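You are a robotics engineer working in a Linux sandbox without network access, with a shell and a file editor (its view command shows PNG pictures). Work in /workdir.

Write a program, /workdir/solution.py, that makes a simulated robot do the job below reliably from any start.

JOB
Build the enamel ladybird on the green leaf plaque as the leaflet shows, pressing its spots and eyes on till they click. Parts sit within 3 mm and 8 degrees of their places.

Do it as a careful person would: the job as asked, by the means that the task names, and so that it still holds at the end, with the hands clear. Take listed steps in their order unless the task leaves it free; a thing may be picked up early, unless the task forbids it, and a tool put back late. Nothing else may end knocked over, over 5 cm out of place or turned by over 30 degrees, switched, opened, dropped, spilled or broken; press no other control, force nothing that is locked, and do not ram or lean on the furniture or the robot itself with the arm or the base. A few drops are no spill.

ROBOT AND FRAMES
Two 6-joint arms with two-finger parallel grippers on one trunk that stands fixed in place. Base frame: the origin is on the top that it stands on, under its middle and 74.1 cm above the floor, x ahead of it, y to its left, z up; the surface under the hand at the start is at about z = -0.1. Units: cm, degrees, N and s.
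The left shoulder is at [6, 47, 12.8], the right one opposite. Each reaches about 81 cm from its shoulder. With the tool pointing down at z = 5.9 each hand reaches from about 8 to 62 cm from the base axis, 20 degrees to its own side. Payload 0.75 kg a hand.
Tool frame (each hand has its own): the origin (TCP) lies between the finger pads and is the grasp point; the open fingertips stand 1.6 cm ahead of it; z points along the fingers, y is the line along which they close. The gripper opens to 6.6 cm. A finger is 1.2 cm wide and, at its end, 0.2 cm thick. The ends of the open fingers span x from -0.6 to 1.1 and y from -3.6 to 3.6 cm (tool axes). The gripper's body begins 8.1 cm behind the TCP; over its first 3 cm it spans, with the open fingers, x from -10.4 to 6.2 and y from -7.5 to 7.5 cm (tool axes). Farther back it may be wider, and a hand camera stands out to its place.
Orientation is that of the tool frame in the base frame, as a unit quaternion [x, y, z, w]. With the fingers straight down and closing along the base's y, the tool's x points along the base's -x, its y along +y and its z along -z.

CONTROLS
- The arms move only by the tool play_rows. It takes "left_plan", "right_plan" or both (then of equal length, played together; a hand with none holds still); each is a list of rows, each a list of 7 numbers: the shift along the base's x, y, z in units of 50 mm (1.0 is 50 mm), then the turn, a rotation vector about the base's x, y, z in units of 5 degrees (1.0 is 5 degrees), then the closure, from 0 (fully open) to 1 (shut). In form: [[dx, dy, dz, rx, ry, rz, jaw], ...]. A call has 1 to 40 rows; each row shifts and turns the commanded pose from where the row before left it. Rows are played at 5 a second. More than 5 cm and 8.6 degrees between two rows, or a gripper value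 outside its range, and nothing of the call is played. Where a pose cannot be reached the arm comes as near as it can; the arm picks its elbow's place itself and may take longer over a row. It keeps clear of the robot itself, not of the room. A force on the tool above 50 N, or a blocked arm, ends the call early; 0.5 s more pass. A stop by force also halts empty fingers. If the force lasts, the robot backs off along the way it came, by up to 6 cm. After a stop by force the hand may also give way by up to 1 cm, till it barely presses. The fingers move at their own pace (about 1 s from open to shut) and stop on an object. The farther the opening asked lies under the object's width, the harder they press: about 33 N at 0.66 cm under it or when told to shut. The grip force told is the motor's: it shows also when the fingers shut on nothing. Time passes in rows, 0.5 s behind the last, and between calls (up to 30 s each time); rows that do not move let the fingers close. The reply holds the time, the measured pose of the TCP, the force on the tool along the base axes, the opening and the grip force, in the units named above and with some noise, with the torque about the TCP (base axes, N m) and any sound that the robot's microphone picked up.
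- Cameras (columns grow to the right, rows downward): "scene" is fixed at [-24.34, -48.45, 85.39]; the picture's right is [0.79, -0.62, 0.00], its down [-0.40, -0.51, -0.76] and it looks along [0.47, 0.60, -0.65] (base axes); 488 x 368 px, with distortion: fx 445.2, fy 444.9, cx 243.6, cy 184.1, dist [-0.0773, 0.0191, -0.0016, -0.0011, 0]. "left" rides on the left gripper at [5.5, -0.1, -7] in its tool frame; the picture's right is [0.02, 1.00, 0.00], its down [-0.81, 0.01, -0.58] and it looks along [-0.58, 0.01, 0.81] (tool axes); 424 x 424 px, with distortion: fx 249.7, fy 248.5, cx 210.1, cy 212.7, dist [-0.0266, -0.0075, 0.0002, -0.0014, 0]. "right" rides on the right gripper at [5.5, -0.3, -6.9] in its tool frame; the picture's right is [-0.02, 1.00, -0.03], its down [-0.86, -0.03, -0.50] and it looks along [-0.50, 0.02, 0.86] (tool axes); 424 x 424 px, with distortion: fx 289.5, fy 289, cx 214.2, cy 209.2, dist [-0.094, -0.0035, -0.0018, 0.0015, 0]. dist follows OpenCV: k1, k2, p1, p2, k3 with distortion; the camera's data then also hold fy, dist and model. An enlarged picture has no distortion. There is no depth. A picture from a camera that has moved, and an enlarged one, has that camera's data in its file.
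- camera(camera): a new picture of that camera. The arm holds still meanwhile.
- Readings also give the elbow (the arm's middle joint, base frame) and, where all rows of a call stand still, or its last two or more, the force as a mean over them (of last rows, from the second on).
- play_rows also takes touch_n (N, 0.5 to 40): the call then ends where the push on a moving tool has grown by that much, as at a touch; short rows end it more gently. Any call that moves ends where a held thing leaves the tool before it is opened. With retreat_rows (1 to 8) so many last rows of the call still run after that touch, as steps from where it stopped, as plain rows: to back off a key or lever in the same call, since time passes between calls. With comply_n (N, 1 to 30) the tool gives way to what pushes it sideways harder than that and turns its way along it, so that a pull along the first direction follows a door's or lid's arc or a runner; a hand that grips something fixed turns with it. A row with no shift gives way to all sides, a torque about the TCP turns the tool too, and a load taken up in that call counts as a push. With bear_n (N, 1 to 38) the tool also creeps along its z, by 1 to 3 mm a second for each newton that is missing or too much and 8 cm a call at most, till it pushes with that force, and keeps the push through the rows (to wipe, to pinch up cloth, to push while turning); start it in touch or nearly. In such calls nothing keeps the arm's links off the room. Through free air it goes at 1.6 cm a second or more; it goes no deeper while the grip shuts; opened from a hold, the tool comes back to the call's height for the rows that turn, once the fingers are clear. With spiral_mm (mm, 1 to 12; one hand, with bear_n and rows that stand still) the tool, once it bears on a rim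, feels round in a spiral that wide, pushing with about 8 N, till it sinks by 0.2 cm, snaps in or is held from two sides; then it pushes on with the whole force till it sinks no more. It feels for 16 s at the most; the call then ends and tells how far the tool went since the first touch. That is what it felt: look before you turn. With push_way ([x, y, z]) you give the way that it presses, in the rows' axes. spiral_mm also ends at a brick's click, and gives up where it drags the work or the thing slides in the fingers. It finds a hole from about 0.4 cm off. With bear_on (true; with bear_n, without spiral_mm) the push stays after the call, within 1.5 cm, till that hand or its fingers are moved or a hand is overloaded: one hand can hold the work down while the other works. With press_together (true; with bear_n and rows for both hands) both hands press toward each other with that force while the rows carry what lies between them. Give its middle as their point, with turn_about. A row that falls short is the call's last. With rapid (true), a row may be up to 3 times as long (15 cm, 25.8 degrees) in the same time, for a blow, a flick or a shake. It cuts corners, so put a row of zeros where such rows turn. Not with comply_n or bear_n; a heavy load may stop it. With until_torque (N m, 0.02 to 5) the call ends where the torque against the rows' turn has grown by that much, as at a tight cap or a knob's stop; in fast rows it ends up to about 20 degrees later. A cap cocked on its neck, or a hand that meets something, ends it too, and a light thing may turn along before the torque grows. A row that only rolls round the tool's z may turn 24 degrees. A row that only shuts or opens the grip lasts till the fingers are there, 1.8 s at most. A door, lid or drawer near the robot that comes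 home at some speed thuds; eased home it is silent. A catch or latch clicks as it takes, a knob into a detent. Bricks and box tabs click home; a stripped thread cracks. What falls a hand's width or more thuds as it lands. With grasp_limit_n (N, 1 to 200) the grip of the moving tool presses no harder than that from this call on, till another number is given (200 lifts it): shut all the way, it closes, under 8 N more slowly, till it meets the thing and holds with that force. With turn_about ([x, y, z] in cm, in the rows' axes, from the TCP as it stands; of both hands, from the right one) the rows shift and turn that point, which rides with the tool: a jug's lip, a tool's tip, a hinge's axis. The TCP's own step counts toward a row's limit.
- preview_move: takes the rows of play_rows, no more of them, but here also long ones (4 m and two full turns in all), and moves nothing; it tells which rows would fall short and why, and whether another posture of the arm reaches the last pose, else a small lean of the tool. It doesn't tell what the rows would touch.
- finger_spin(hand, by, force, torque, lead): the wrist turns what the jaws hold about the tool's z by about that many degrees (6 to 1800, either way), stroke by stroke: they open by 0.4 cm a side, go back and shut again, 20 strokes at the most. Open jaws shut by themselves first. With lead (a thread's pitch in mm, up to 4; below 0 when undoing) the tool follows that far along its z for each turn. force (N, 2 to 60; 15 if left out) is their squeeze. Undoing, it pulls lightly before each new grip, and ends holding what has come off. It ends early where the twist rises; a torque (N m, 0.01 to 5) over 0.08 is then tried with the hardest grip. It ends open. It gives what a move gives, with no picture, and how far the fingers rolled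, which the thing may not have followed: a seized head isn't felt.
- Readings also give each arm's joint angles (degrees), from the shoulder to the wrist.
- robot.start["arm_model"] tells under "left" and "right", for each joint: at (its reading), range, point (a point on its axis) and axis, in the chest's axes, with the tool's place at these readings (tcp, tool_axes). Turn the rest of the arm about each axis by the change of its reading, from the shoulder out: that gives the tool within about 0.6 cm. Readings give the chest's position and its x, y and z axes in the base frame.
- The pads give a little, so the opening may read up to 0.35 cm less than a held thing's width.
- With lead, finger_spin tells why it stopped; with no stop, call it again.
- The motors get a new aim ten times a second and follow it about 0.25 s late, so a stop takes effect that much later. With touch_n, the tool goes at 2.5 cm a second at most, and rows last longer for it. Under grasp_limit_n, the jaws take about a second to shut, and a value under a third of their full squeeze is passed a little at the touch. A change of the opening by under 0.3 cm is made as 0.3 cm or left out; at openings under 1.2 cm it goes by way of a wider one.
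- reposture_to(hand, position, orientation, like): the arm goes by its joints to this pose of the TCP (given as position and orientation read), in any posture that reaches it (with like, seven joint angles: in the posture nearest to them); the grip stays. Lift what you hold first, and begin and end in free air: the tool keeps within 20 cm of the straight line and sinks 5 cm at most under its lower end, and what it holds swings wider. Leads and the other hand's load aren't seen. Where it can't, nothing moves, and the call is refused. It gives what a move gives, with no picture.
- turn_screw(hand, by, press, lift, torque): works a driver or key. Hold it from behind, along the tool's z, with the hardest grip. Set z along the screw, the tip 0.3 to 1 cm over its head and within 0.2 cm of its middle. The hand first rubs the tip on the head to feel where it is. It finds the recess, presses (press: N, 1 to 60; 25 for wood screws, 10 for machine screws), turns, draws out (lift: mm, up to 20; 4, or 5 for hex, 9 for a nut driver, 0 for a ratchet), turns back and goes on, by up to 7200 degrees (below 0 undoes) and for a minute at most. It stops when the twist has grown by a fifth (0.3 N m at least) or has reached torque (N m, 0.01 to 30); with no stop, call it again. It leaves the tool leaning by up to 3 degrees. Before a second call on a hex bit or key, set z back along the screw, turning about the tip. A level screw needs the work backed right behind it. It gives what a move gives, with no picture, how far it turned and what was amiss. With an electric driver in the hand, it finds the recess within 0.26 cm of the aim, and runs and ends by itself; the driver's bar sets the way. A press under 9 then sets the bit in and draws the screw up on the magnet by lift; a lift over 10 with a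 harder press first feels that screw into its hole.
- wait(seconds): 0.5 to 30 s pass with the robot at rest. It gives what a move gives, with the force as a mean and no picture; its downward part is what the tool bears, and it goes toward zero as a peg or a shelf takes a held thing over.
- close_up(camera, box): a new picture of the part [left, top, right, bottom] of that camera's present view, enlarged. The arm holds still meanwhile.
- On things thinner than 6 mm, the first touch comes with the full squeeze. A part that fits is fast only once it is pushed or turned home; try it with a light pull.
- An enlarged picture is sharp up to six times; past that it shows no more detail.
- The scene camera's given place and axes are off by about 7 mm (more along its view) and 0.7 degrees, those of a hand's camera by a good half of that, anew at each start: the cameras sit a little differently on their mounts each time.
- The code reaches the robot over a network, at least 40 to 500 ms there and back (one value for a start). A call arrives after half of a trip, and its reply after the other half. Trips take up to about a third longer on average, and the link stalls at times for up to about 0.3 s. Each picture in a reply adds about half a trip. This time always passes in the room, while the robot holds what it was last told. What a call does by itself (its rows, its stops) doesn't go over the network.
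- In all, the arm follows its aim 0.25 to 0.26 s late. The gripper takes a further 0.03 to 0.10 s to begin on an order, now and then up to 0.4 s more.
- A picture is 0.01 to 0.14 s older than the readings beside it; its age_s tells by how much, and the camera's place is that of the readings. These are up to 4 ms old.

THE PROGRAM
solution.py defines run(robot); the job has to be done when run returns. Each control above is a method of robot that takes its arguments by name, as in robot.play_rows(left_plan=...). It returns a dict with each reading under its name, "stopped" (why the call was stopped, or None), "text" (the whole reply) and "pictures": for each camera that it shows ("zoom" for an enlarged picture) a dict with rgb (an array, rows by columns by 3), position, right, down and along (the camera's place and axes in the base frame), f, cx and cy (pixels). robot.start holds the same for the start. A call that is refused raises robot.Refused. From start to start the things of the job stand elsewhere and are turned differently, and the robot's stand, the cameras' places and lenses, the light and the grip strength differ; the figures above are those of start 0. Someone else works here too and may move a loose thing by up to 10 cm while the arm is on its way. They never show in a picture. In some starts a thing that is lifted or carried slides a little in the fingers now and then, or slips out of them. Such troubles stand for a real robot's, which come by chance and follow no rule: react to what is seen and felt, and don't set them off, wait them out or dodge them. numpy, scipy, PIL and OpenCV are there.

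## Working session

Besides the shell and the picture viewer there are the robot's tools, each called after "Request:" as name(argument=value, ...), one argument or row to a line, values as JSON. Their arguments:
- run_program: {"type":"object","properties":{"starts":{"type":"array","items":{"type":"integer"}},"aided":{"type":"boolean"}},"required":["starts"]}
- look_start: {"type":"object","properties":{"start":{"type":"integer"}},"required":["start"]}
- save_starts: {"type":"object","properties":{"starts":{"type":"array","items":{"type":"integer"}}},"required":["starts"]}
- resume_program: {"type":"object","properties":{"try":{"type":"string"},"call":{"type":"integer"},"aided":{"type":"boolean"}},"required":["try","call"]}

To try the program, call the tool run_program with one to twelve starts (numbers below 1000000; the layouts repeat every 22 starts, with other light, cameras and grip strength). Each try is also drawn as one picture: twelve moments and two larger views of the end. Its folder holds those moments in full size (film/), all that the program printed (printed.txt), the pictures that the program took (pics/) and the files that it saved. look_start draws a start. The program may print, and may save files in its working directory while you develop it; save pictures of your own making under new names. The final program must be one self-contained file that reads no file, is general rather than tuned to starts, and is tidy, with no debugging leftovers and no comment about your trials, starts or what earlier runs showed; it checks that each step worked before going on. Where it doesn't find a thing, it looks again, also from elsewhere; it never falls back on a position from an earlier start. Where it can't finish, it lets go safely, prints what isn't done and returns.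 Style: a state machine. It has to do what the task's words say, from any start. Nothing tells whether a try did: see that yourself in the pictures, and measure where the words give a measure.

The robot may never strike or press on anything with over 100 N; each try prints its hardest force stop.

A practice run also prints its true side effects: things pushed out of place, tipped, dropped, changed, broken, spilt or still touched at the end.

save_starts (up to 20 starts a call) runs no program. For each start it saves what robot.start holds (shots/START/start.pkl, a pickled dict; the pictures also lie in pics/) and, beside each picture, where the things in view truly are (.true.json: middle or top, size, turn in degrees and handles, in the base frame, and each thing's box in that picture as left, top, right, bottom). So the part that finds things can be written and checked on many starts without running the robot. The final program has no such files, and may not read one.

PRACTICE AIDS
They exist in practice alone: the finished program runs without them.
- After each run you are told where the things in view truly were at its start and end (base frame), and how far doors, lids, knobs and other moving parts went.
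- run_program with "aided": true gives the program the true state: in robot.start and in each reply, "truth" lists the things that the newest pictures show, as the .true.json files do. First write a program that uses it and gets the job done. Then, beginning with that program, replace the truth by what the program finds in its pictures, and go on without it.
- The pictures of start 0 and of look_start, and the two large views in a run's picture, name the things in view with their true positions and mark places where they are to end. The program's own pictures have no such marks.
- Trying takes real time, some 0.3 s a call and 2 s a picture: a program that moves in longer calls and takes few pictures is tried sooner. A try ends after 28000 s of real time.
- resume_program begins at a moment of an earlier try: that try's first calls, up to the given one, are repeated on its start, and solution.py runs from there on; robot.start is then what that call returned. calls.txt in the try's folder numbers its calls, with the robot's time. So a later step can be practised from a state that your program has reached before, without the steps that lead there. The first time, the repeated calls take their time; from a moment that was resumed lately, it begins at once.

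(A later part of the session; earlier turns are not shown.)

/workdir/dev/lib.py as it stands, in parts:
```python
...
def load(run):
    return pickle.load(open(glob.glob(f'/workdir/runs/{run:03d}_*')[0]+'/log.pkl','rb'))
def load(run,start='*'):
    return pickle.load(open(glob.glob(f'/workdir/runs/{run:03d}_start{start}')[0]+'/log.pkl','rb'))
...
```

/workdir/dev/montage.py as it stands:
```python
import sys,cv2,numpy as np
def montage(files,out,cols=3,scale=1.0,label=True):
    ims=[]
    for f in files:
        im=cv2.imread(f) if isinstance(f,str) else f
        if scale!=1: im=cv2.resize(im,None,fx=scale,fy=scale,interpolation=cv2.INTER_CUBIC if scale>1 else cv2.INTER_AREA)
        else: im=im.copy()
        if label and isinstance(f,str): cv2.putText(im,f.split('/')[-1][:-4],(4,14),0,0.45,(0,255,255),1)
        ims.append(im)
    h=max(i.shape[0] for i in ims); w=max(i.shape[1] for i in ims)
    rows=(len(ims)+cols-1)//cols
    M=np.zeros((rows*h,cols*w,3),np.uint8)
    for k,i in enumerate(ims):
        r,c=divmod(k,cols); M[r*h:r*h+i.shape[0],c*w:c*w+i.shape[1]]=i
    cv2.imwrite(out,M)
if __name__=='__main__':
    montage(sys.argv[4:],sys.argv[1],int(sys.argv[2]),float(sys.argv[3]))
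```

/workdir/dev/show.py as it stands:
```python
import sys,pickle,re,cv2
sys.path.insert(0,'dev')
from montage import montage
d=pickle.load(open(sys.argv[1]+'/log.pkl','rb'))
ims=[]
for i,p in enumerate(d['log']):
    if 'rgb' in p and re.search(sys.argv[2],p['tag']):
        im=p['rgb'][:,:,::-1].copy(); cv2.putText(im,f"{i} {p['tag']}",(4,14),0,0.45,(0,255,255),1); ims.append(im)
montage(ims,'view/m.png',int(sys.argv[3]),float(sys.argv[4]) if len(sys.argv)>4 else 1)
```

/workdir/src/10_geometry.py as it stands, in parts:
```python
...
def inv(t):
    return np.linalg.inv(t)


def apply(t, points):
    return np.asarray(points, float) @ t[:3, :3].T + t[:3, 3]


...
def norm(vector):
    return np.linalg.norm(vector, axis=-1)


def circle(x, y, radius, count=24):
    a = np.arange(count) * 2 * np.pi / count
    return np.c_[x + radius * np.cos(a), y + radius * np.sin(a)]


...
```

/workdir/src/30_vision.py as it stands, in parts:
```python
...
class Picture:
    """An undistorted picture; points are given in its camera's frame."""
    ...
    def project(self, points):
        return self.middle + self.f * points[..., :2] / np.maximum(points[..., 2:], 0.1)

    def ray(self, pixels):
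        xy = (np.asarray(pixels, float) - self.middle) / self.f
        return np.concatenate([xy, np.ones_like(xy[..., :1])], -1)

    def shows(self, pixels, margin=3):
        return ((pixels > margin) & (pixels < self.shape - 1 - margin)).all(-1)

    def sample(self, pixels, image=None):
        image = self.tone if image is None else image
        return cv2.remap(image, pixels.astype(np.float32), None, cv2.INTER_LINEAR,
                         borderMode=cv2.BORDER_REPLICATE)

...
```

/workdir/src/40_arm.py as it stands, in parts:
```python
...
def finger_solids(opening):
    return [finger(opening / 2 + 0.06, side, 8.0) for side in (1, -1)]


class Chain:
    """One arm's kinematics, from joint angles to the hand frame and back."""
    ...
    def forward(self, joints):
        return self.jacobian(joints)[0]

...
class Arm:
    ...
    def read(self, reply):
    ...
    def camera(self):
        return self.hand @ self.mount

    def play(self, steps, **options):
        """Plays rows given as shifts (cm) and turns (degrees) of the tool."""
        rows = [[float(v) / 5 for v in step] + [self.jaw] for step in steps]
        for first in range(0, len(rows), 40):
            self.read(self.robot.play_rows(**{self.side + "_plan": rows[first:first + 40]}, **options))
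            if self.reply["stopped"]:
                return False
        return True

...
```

Request:
run_program(
  starts=[0,3,4,11,15,21],
  aided=true,
)

```text
start 0: the program ran to its end; ended at 167 s after 84 calls; force stops 0; side effects: none; picture: runs/011_start0/film.png
truly, at the start (base frame, cm): leaf plaque middle [41.1, 14.8, 1.7], turned -86.0 degrees; ladybird leg middle [47.4, 52.4, 0.4], turned -4.0 degrees; ladybird leg middle [41.1, 45.9, 0.4], turned -7.0 degrees; ladybird leg middle [40.8, 42.4, 0.4], turned -4.0 degrees; ladybird leg middle [58.3, 48.4, 0.4], turned -27.0 degrees; ladybird leg middle [55.8, 38.5, 0.4], turned 12.0 degrees; ladybird leg middle [42.8, 35.2, 0.4], turned -18.0 degrees; ladybird feeler middle [35.5, 33.6, 0.4], turned -30.0 degrees; ladybird feeler middle [49.7, 32.4, 0.4], turned -7.0 degrees; right wing case middle [21.5, -10.8, 0.4], turned -97.0 degrees; left wing case middle [28.4, 0.6, 0.4], turned -98.0 degrees; ladybird collar middle [44.3, -2.8, 0.4], turned -97.0 degrees; ladybird head middle [32.9, -8.8, 0.4], turned -79.0 degrees; ladybird spot middle [45.0, -13.6, 0.6], turned 66.0 degrees; ladybird spot middle [16.7, 38.9, 0.6], turned 86.0 degrees; ladybird spot middle [41.7, 28.5, 0.6], turned 65.0 degrees
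truly, at the end (base frame, cm): leaf plaque middle [41.1, 14.8, 1.7], turned -86.0 degrees; ladybird leg middle [47.4, 52.4, 0.4], turned -4.0 degrees; ladybird leg middle [41.1, 45.9, 0.4], turned -7.0 degrees; ladybird leg middle [40.8, 42.4, 0.4], turned -4.0 degrees; ladybird leg middle [58.3, 48.4, 0.4], turned -27.0 degrees; ladybird leg middle [55.8, 38.5, 0.4], turned 12.0 degrees; ladybird leg middle [42.8, 35.2, 0.4], turned -18.0 degrees; ladybird feeler middle [35.5, 33.6, 0.4], turned -30.0 degrees; ladybird feeler middle [49.7, 32.4, 0.4], turned -7.0 degrees; right wing case middle [21.5, -10.8, 0.4], turned -97.0 degrees; left wing case middle [28.4, 0.6, 0.4], turned -98.0 degrees; ladybird collar middle [44.3, -2.8, 0.4], turned -97.0 degrees; ladybird head middle [32.9, -8.8, 0.4], turned -79.0 degrees; ladybird spot middle [45.0, -13.6, 0.6], turned 66.0 degrees; ladybird spot middle [16.7, 38.9, 0.6], turned 86.0 degrees; ladybird spot middle [41.7, 28.5, 0.6], turned 65.0 degrees
fingers 0.63 [ 0.084 -0.143  0.065  0.001] [0.18  0.056 0.151]
fingers 0.63 [-0.117 -0.106 -0.139  0.013] [-0.233  0.075  0.681]
found 0.9052287581699346 306
0.92/0.37 0.91/0.06 0.91/0.05 0.89/0.06 0.87/0.07 0.91/0.07 0.87/0.02 0.90/0.02 0.94/0.04 0.89/0.03
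[ 0.001  0.147 -0.14  -2.174  0.818  2.12   0.209 -0.067  0.162 -0.701 -0.145 -0.157] [-0.099  0.96  41.256 15.364  4.864]
0.87/1.79 0.89/0.15 0.83/0.27 0.84/0.14 0.85/0.05 0.89/0.05 0.89/0.05
[ 0.688  0.105 -0.207 -0.615 -1.46   0.634 -0.23   0.033  0.701 -0.31  -0.099 -0.028] [-0.134  0.961 40.988 15.051  4.494]
chi [ 1.  1.  2.  6.  3.  7.  4.  4.  7.  2.  0.  6.  6.  4.  7. 10.  2.  7.  5.  7.]

start 3: the program ran to its end; ended at 172 s after 84 calls; force stops 0; side effects: none; picture: runs/011_start3/film.png
truly, at the start (base frame, cm): leaf plaque middle [34.8, 13.9, 1.5], turned -119.0 degrees; ladybird leg middle [39.2, 46.0, 0.3], turned -39.0 degrees; ladybird leg middle [39.7, 41.0, 0.3], turned 10.0 degrees; ladybird leg middle [34.2, 36.6, 0.3], turned -40.0 degrees; ladybird leg middle [52.6, 26.6, 0.3], turned -11.0 degrees; ladybird leg middle [37.4, 30.7, 0.3], turned -14.0 degrees; ladybird leg middle [45.6, 35.4, 0.3], turned 1.0 degrees; ladybird feeler middle [45.3, 47.7, 0.3], turned -1.0 degrees; ladybird feeler middle [57.0, 44.7, 0.3], turned 0.0 degrees; right wing case middle [25.5, -4.9, 0.3], turned -104.0 degrees; left wing case middle [24.4, -14.8, 0.3], turned -104.0 degrees; ladybird collar middle [38.6, -15.6, 0.3], turned 87.0 degrees; ladybird head middle [37.6, -5.1, 0.3], turned 98.0 degrees; ladybird spot middle [50.2, 2.1, 0.5], turned 111.0 degrees; ladybird spot middle [18.0, 43.9, 0.5], turned 47.0 degrees; ladybird spot middle [57.9, -20.5, 0.5], turned 91.0 degrees
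truly, at the end (base frame, cm): leaf plaque middle [34.8, 13.9, 1.5], turned -119.0 degrees; ladybird leg middle [39.2, 46.0, 0.3], turned -39.0 degrees; ladybird leg middle [39.7, 41.0, 0.3], turned 10.0 degrees; ladybird leg middle [34.2, 36.6, 0.3], turned -40.0 degrees; ladybird leg middle [52.6, 26.6, 0.3], turned -11.0 degrees; ladybird leg middle [37.4, 30.7, 0.3], turned -14.0 degrees; ladybird leg middle [45.6, 35.4, 0.3], turned 1.0 degrees; ladybird feeler middle [45.3, 47.7, 0.3], turned -1.0 degrees; ladybird feeler middle [57.0, 44.7, 0.3], turned 0.0 degrees; right wing case middle [25.5, -4.9, 0.3], turned -104.0 degrees; left wing case middle [24.4, -14.8, 0.3], turned -104.0 degrees; ladybird collar middle [38.6, -15.6, 0.3], turned 87.0 degrees; ladybird head middle [37.6, -5.1, 0.3], turned 98.0 degrees; ladybird spot middle [50.2, 2.1, 0.5], turned 111.0 degrees; ladybird spot middle [18.0, 43.9, 0.5], turned 47.0 degrees; ladybird spot middle [57.9, -20.5, 0.5], turned 91.0 degrees
fingers 0.74 [ 0.167  0.587 -0.056 -0.003] [-0.12  -0.105  0.516]
fingers 0.66 [-0.21   0.685  0.235  0.006] [ 0.459 -0.214 -0.025]
found 0.9140127388535032 314
0.90/0.22 0.93/0.07 0.91/0.15 0.95/0.04 0.89/0.09 0.88/0.07 0.88/0.09 0.87/0.05 0.90/0.01 0.94/0.03
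[-0.    -0.007 -0.046  0.828  1.8   -1.3   -0.091 -0.212  0.565 -0.495 -0.141 -0.076] [ -0.292   0.965  34.017  13.709 -29.265]
0.94/0.71 0.85/0.42 0.87/0.06 0.87/0.09 0.91/0.10 0.88/0.05 0.84/0.05
[ 0.659  0.283  0.182 -1.229  0.235 -0.217  0.45  -0.305 -0.026 -0.514  0.134  0.027] [ -0.307   0.964  34.275  13.922 -28.684]
chi [11.  0.  2.  8. 11.  6.  2.  8.  6.  8.  3.  1.  3.  4.  7. 10. 13. 20.  6.  5.]

start 4: the program crashed; ended at 50 s after 31 calls; force stops 0; side effects: none; picture: runs/011_start4/film.png
truly, at the start (base frame, cm): leaf plaque middle [29.2, 19.1, 0.8], turned -78.0 degrees; ladybird leg middle [26.7, 55.2, -0.5], turned 3.0 degrees; ladybird leg middle [28.7, 49.7, -0.5], turned 25.0 degrees; ladybird leg middle [27.0, 42.0, -0.5], turned -23.0 degrees; ladybird leg middle [40.8, 54.5, -0.5], turned -7.0 degrees; ladybird leg middle [39.1, 50.5, -0.5], turned 18.0 degrees; ladybird leg middle [39.5, 44.0, -0.5], turned -10.0 degrees; ladybird feeler middle [32.0, -10.8, -0.5], turned -66.0 degrees; ladybird feeler middle [39.8, 40.8, -0.5], turned -2.0 degrees; right wing case middle [22.2, -10.6, -0.4], turned -76.0 degrees; left wing case middle [16.8, 4.3, -0.4], turned -80.0 degrees; ladybird collar middle [30.8, 3.1, -0.4], turned -123.0 degrees; ladybird head middle [30.8, 36.5, -0.4], turned -19.0 degrees; ladybird spot middle [21.2, 54.3, -0.3], turned 88.0 degrees; ladybird spot middle [22.6, 39.8, -0.3], turned 73.0 degrees; ladybird spot middle [49.7, -11.5, -0.3], turned 65.0 degrees
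truly, at the end (base frame, cm): leaf plaque middle [29.2, 19.1, 0.8], turned -78.0 degrees; ladybird leg middle [26.7, 55.2, -0.5], turned 3.0 degrees; ladybird leg middle [28.7, 49.7, -0.5], turned 25.0 degrees; ladybird leg middle [27.0, 42.0, -0.5], turned -23.0 degrees; ladybird leg middle [40.8, 54.5, -0.5], turned -7.0 degrees; ladybird leg middle [39.1, 50.5, -0.5], turned 18.0 degrees; ladybird leg middle [39.5, 44.0, -0.5], turned -10.0 degrees; ladybird feeler middle [32.0, -10.8, -0.5], turned -66.0 degrees; ladybird feeler middle [39.8, 40.8, -0.5], turned -2.0 degrees; right wing case middle [22.2, -10.6, -0.4], turned -76.0 degrees; left wing case middle [16.8, 4.3, -0.4], turned -80.0 degrees; ladybird collar middle [30.8, 3.1, -0.4], turned -123.0 degrees; ladybird head middle [30.8, 36.5, -0.4], turned -19.0 degrees; ladybird spot middle [21.2, 54.3, -0.3], turned 88.0 degrees; ladybird spot middle [22.6, 39.8, -0.3], turned 73.0 degrees; ladybird spot middle [49.7, -11.5, -0.3], turned 65.0 degrees
fingers 0.68 [ 0.026 -0.668 -0.089 -0.009] [ 0.367 -0.04  -0.84 ]
fingers 0.67 [-0.137  0.428  0.032 -0.018] [-0.512  0.463  0.606]
found 0.950530035335689 283
Traceback (most recent call last):
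  File "solution.py", line 799, in run
    try: run1(robot)
         ~~~~^^^^^^^
  File "solution.py", line 818, in run1
    arm.swing(q)
    ~~~~~~~~~^^^
  File "solution.py", line 609, in swing
    return self.play_aims(aims + aims[-1:])
           ~~~~~~~~~~~~~~^^^^^^^^^^^^^^^^^^
  File "solution.py", line 547, in play_aims
    return self.play([gap(a, b) for a, b in zip(tools, tools[1:])], **options)
           ~~~~~~~~~^^^^^^^^^^^^^^^^^^^^^^^^^^^^^^^^^^^^^^^^^^^^^^^^^^^^^^^^^^
  File "solution.py", line 539, in play
    self.read(self.robot.play_rows(**{self.side + "_plan": rows[first:first + 40]}, **options))
              ~~~~~~~~~~~~~~~~~~~~^^^^^^^^^^^^^^^^^^^^^^^^^^^^^^^^^^^^^^^^^^^^^^^^^^^^^^^^^^^^
  File "solution.py", line 793, in f
    s.last=getattr(s.r,n)(**k)
           ~~~~~~~~~~~~~~^^^^^
Refused: row 1 steps farther than a row can; nothing moved

start 11: the program ran to its end; ended at 165 s after 84 calls; force stops 0; side effects: none; picture: runs/011_start11/film.png
truly, at the start (base frame, cm): leaf plaque middle [39.0, 14.3, 1.2], turned -81.0 degrees; ladybird leg middle [31.9, 46.7, -0.2], turned 15.0 degrees; ladybird leg middle [39.1, 31.3, -0.2], turned -15.0 degrees; ladybird leg middle [33.8, 38.5, -0.2], turned -19.0 degrees; ladybird leg middle [56.2, 49.7, -0.2], turned -40.0 degrees; ladybird leg middle [49.0, 43.3, -0.2], turned 5.0 degrees; ladybird leg middle [31.9, 29.2, -0.2], turned 171.0 degrees; ladybird feeler middle [35.2, 42.2, -0.2], turned -178.0 degrees; ladybird feeler middle [43.8, 33.7, -0.2], turned -6.0 degrees; right wing case middle [32.9, -17.2, -0.2], turned -88.0 degrees; left wing case middle [30.6, -4.7, -0.2], turned -67.0 degrees; ladybird collar middle [41.8, -7.0, -0.2], turned -89.0 degrees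; ladybird head middle [44.1, -16.7, -0.2], turned -88.0 degrees; ladybird spot middle [28.8, 50.0, 0.0], turned 36.0 degrees; ladybird spot middle [26.1, 41.1, 0.0], turned 91.0 degrees; ladybird spot middle [59.8, -12.9, 0.0], turned 71.0 degrees
truly, at the end (base frame, cm): leaf plaque middle [39.0, 14.3, 1.2], turned -81.0 degrees; ladybird leg middle [31.9, 46.7, -0.2], turned 15.0 degrees; ladybird leg middle [39.1, 31.3, -0.2], turned -15.0 degrees; ladybird leg middle [33.8, 38.5, -0.2], turned -19.0 degrees; ladybird leg middle [56.2, 49.7, -0.2], turned -40.0 degrees; ladybird leg middle [49.0, 43.3, -0.2], turned 5.0 degrees; ladybird leg middle [31.9, 29.2, -0.2], turned 171.0 degrees; ladybird feeler middle [35.2, 42.2, -0.2], turned -178.0 degrees; ladybird feeler middle [43.8, 33.7, -0.2], turned -6.0 degrees; right wing case middle [32.9, -17.2, -0.2], turned -88.0 degrees; left wing case middle [30.6, -4.7, -0.2], turned -67.0 degrees; ladybird collar middle [41.8, -7.0, -0.2], turned -89.0 degrees; ladybird head middle [44.1, -16.7, -0.2], turned -88.0 degrees; ladybird spot middle [28.8, 50.0, 0.0], turned 36.0 degrees; ladybird spot middle [26.1, 41.1, 0.0], turned 91.0 degrees; ladybird spot middle [59.8, -12.9, 0.0], turned 71.0 degrees
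fingers 0.69 [ 0.17   0.647 -0.103 -0.006] [-0.596  0.177  0.166]
fingers 0.74 [-0.529  0.681 -0.082 -0.008] [-0.312  0.167  0.003]
found 0.9145569620253164 316
0.93/1.18 0.84/0.26 0.82/0.15 0.90/0.07 0.84/0.06 0.86/0.07 0.93/0.05 0.88/0.03 0.84/0.04 0.92/0.03
[-0.003 -0.181  0.294  5.443  0.255 -5.225 -0.613  0.108  0.186 -0.182 -0.127  0.083] [-1.038  1.063 37.727 12.741  6.989]
0.91/2.39 0.87/0.65 0.88/0.07 0.89/0.06 0.93/0.06 0.85/0.07 0.92/0.10
[-0.209  0.327 -0.017  0.138  0.114  2.803 -0.353  0.086  0.011 -0.388  0.077  0.122] [-0.959  1.061 39.131 14.138  9.163]
chi [ 7.  3.  1. 20.  2. 10. 13.  7. 27. 20.  9. 29.  4.  2.  4.  4.  4.  7. 14. 73.]

start 15: the program ran to its end; ended at 188 s after 84 calls; force stops 0; side effects: none; picture: runs/011_start15/film.png
truly, at the start (base frame, cm): leaf plaque middle [36.1, 10.6, 1.8], turned -90.0 degrees; ladybird leg middle [36.8, 46.2, 0.4], turned -6.0 degrees; ladybird leg middle [35.0, 42.4, 0.4], turned 18.0 degrees; ladybird leg middle [35.3, 33.8, 0.4], turned -36.0 degrees; ladybird leg middle [37.9, 27.7, 0.4], turned 21.0 degrees; ladybird leg middle [52.1, 36.0, 0.4], turned -22.0 degrees; ladybird leg middle [49.8, 32.6, 0.4], turned -1.0 degrees; ladybird feeler middle [56.8, 41.4, 0.4], turned -6.0 degrees; ladybird feeler middle [48.7, 26.5, 0.4], turned 0.0 degrees; right wing case middle [26.0, -17.3, 0.4], turned -93.0 degrees; left wing case middle [30.9, -7.3, 0.4], turned -115.0 degrees; ladybird collar middle [43.2, -9.4, 0.4], turned -100.0 degrees; ladybird head middle [37.2, -17.8, 0.4], turned -103.0 degrees; ladybird spot middle [16.6, 36.9, 0.6], turned 67.0 degrees; ladybird spot middle [27.9, 42.6, 0.6], turned 70.0 degrees; ladybird spot middle [20.5, 35.7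, 0.6], turned 90.0 degrees
truly, at the end (base frame, cm): leaf plaque middle [36.1, 10.6, 1.8], turned -90.0 degrees; ladybird leg middle [36.8, 46.2, 0.4], turned -6.0 degrees; ladybird leg middle [35.0, 42.4, 0.4], turned 18.0 degrees; ladybird leg middle [35.3, 33.8, 0.4], turned -36.0 degrees; ladybird leg middle [37.9, 27.7, 0.4], turned 21.0 degrees; ladybird leg middle [52.1, 36.0, 0.4], turned -22.0 degrees; ladybird leg middle [49.8, 32.6, 0.4], turned -1.0 degrees; ladybird feeler middle [56.8, 41.4, 0.4], turned -6.0 degrees; ladybird feeler middle [48.7, 26.5, 0.4], turned 0.0 degrees; right wing case middle [26.0, -17.3, 0.4], turned -93.0 degrees; left wing case middle [30.9, -7.3, 0.4], turned -115.0 degrees; ladybird collar middle [43.2, -9.4, 0.4], turned -100.0 degrees; ladybird head middle [37.2, -17.8, 0.4], turned -103.0 degrees; ladybird spot middle [16.6, 36.9, 0.6], turned 67.0 degrees; ladybird spot middle [27.9, 42.6, 0.6], turned 70.0 degrees; ladybird spot middle [20.5, 35.7, 0.6], turned 90.0 degrees
fingers 0.68 [ 0.103  0.156 -0.299  0.016] [-0.132  0.07   0.149]
fingers 0.67 [-0.058  0.052  0.13  -0.004] [-0.24  -0.079  0.454]
found 0.9243243243243243 370
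0.94/0.79 0.86/0.35 0.90/0.21 0.86/0.02 0.85/0.06 0.85/0.05 0.89/0.05 0.88/0.03 0.86/0.02 0.94/0.01
[-0.001 -0.086  0.321  0.654  0.035 -3.113 -0.142  0.035  0.196 -0.137 -0.004  0.074] [-0.262  1.07  35.75  10.408 -0.427]
0.89/0.22 0.86/0.54 0.89/0.09 0.90/0.22 0.87/0.19 0.90/0.08 0.91/0.07
[ 0.459  0.695 -0.349 -1.264 -0.052  0.137 -0.223 -0.068  0.463  0.21  -0.119 -0.068] [-0.287  1.07  36.098 10.674  0.329]
chi [ 5.  2.  4.  2.  4.  2.  8.  8.  6.  9.  4.  7.  3. 53. 12. 24. 13. 52. 49. 14.]

start 21: the program crashed; ended at 23 s after 21 calls; force stops 0; side effects: none; picture: runs/011_start21/film.png
truly, at the start (base frame, cm): leaf plaque middle [39.1, 9.7, 1.2], turned -108.0 degrees; ladybird leg middle [31.9, 44.9, 0.0], turned 2.0 degrees; ladybird leg middle [36.1, 41.3, 0.0], turned 25.0 degrees; ladybird leg middle [36.9, 34.4, 0.0], turned 7.0 degrees; ladybird leg middle [48.9, 25.9, 0.0], turned -16.0 degrees; ladybird leg middle [60.7, 33.6, 0.0], turned 10.0 degrees; ladybird leg middle [41.4, 44.3, 0.0], turned 160.0 degrees; ladybird feeler middle [51.4, 32.1, 0.0], turned -156.0 degrees; ladybird feeler middle [36.2, 27.5, 0.0], turned 25.0 degrees; right wing case middle [20.2, -10.4, 0.0], turned -135.0 degrees; left wing case middle [32.1, -19.1, 0.0], turned -103.0 degrees; ladybird collar middle [34.5, -10.5, 0.0], turned 98.0 degrees; ladybird head middle [40.4, -10.0, 0.0], turned 74.0 degrees; ladybird spot middle [21.7, 40.6, 0.1], turned 113.0 degrees; ladybird spot middle [19.8, 30.4, 0.1], turned 34.0 degrees; ladybird spot middle [40.9, -21.9, 0.1], turned 73.0 degrees
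truly, at the end (base frame, cm): leaf plaque middle [39.1, 9.7, 1.2], turned -108.0 degrees; ladybird leg middle [31.9, 44.9, 0.0], turned 2.0 degrees; ladybird leg middle [36.1, 41.3, 0.0], turned 25.0 degrees; ladybird leg middle [36.9, 34.4, 0.0], turned 7.0 degrees; ladybird leg middle [48.9, 25.9, 0.0], turned -16.0 degrees; ladybird leg middle [60.7, 33.6, 0.0], turned 10.0 degrees; ladybird leg middle [41.4, 44.3, 0.0], turned 160.0 degrees; ladybird feeler middle [51.4, 32.1, 0.0], turned -156.0 degrees; ladybird feeler middle [36.2, 27.5, 0.0], turned 25.0 degrees; right wing case middle [20.2, -10.4, 0.0], turned -135.0 degrees; left wing case middle [32.1, -19.1, 0.0], turned -103.0 degrees; ladybird collar middle [34.5, -10.5, 0.0], turned 98.0 degrees; ladybird head middle [40.4, -10.0, 0.0], turned 74.0 degrees; ladybird spot middle [21.7, 40.6, 0.1], turned 113.0 degrees; ladybird spot middle [19.8, 30.4, 0.1], turned 34.0 degrees; ladybird spot middle [40.9, -21.9, 0.1], turned 73.0 degrees
fingers 0.65 [ 0.2   -0.589 -0.236  0.016] [-0.046  0.001  0.042]
fingers 0.67 [ 0.121 -0.22   0.13  -0.009] [-0.028 -0.003 -0.367]
Traceback (most recent call last):
  File "solution.py", line 799, in run
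    try: run1(robot)
         ~~~~^^^^^^^
  File "solution.py", line 813, in run1
    p=L.look(); rec(L,p,'find'); f=search_plaque(p,0,1); print('found',f.support,f.count)
                                                                       ^^^^^^^^^
AttributeError: 'NoneType' object has no attribute 'support'
```

```bash
cd /workdir && cat > dev/t1.py <<'E'
from lib import *
ims=[]
for st in (4,21):
    d=load(11,st)
    for r in d['log']:
        if r['tag'] in('find','cal'):
            ims.append(r['rgb'][:,:,::-1].copy()); print(st,r['angles'])
montage(ims,'view/m.png',4,0.8)
E
python3 dev/t1.py; tail -3 runs/011_start4/calls.txt | cut -c1-600
```

```text
4 [ 51.407   6.996  70.473  -0.121 103.     51.578]
4 [  41.123  -12.232  113.37     7.194   65.791 -162.157]
4 [  64.128   13.54    89.329  -15.353   86.254 -154.66 ]
4 [  53.911   17.931   49.019  -10.742  115.255 -133.959]
4 [  73.398  -20.461  131.682  -32.34    54.148 -116.85 ]
21 [ 51.497   7.089  70.25   -0.142 103.235  51.514]
28 44.1 s close_up
29 49.5 s play_rows
30 49.8 s close_up
```

View /workdir/view/m.png

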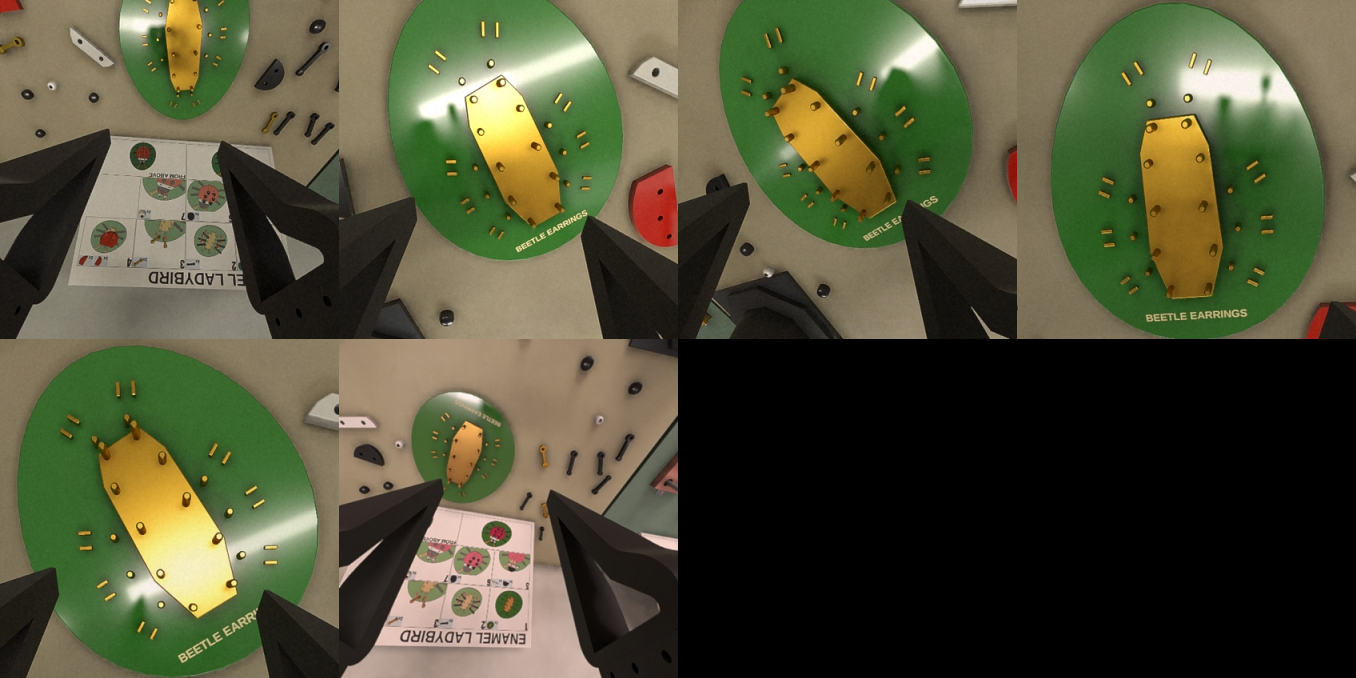

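```bash
cd /workdir && python3 - <<'E'
s=open('/workdir/src/40_arm.py').read()
s=s.replace('''        rows = [[float(v) / 5 for v in step] + [self.jaw] for step in steps]
''','''        rows = []
        for step in np.asarray(steps, float):
            count = int(max(norm(step[:3]) / 4, norm(step[3:]) / 7)) + 1
            rows += [(step / count / 5).tolist() + [self.jaw]] * count
''')
open('/workdir/src/40_arm.py','w').write(s)
E
python3 dev/show.py runs/011_start3 survey 5 0.7
```

```text
(no output)
```

View /workdir/view/m.png

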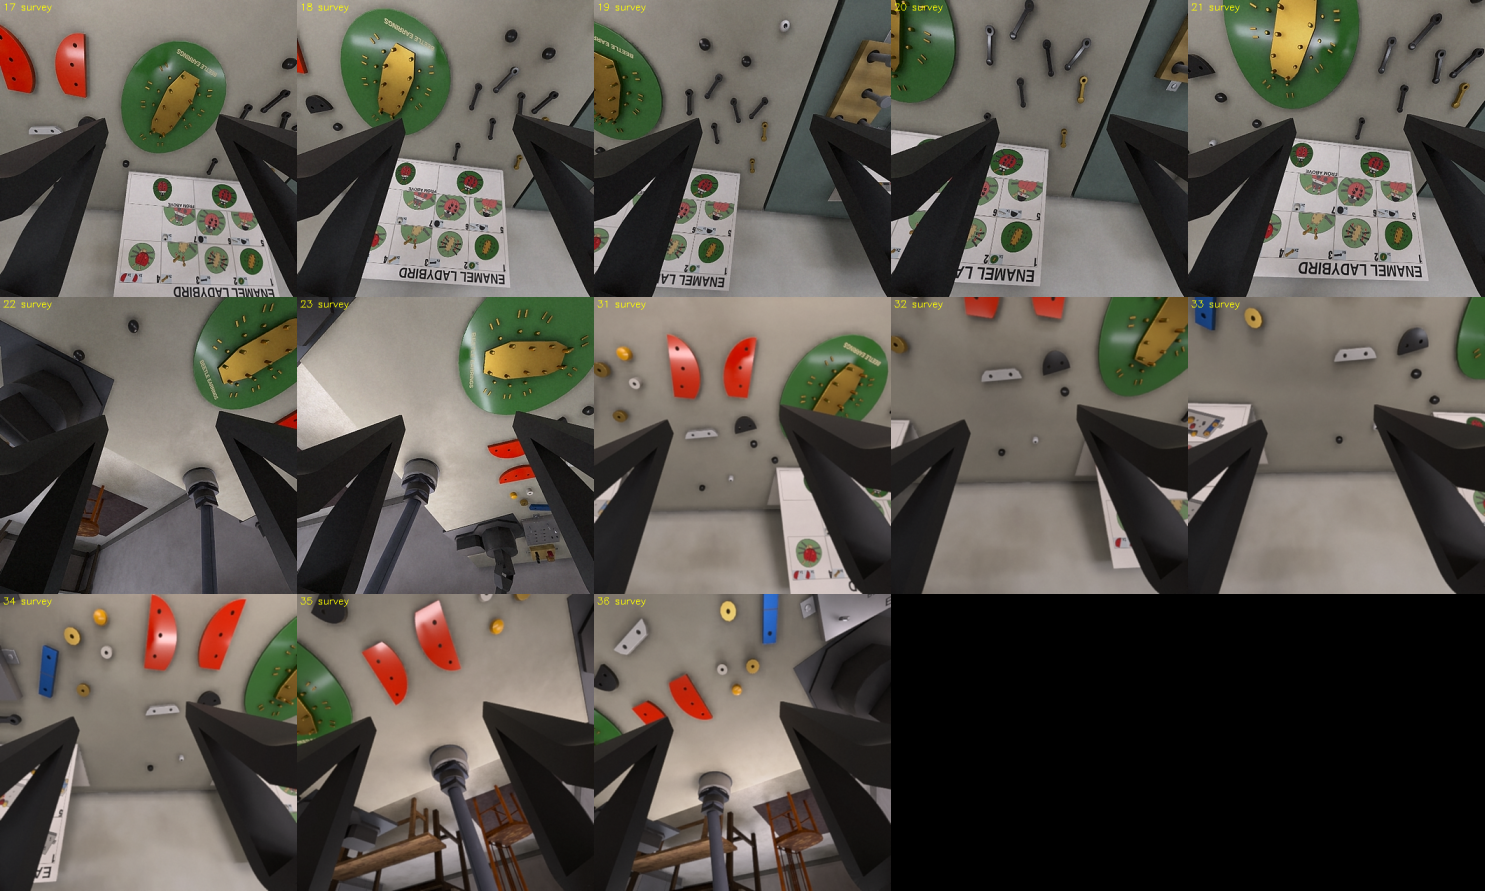

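```bash
cd /workdir && cat >> dev/lib.py <<'E'
def pics(d,tag,final=True):
    import re
    end=[r for r in d['log'] if r['tag']=='end']; out=[]
    ch={s:Chain(d['start'],s) for s in('left','right')}
    for r in d['log']:
        if 'rgb' in r and re.search(tag,r['tag']):
            p=Picture(r); p.rec=r; p.angles=r['angles']; p.opening=r['opening']; p.camera=r['camera']; M=r['mount']
            if end and final:
                M=end[0]['mounts'][r['cam']]; p.camera=ch[r['cam']].forward(p.angles+end[0]['offsets'][r['cam']])@M
            p.fingers=(finger_solids(p.opening),inv(M),.12); out.append(p)
    return out
def truth(d):
    T={}
    for r in [d['start']]+d['log']:
        for t in r.get('truth') or []: T[(t['name'],)+tuple(t['centre'][:2])]=t
    return list(T.values())
E
cat > dev/t1.py <<'E'
from lib import *
ims=[]
sift=cv2.SIFT_create(contrastThreshold=0.02)
for run,st in ((10,1),(11,0),(11,3),(11,11),(11,15)):
    d=load(run,st); P=pics(d,'survey'); z=d['log'][-1]['x'][24]
    k=4; Y,X=np.meshgrid(np.arange(70,-50,-1/k),np.arange(90,-5,-1/k)); W=np.dstack([X,Y,0*X+z]); acc=np.zeros(X.shape+(3,)); best=np.zeros(X.shape)
    for p in P:
        c=apply(inv(p.camera),W); u=p.project(c); ok=p.shows(u)&(c[...,2]>1)
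        im=p.sample(u,p.rgb); w=ok*(p.camera[2,3]/norm(c))*np.where((u[...,1]>160)&(im.max(2)<75),.1,1)
        acc[w>best]=im[w>best]; best=np.maximum(best,w)
    im=acc[:,:,::-1].astype(np.uint8).copy()
    t=time.time(); F=[sift.detectAndCompute(cv2.cvtColor(p.rgb,cv2.COLOR_RGB2GRAY),None) for p in P]; pts=[]
    for i in range(len(P)):
        for j in range(i):
            for m in cv2.BFMatcher(crossCheck=True).match(F[i][1],F[j][1]):
                if m.distance>220: continue
                a=P[i].camera[:3,:3]@P[i].ray(F[i][0][m.queryIdx].pt); b=P[j].camera[:3,:3]@P[j].ray(F[j][0][m.trainIdx].pt)
                a/=norm(a); b/=norm(b); s,r=np.linalg.lstsq(np.c_[a,-b],P[j].camera[:3,3]-P[i].camera[:3,3],rcond=None)[:2]
                if len(r) and r[0]<.2**2 and s.min()>12 and a@b<.99: pts.append(P[i].camera[:3,3]+a*s[0])
    pts=np.array(pts); pts=pts[pts[:,2]>z+4.5]; print(len(pts),time.time()-t, [ (t['name'],t['centre'],t['size']) for t in truth(d) if not any(k in t['name'] for k in('leg','spot','wing','feel','head','collar','plaque'))][:8])
    for q in pts: cv2.circle(im,(int((70-q[1])*k),int((90-q[0])*k)),1,(255,int(min(255,q[2]*8)),0),-1)
    for x in range(0,90,10): cv2.putText(im,str(x),(0,(90-x)*k),0,.35,(0,255,255),1)
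    ims.append(im)
montage(ims,'view/m.png',3)
E
python3 dev/t1.py
```

```text
568 0.7092981338500977 []
453 0.6250488758087158 []
527 0.5119256973266602 []
840 0.6042401790618896 []
545 0.7914917469024658 []
```

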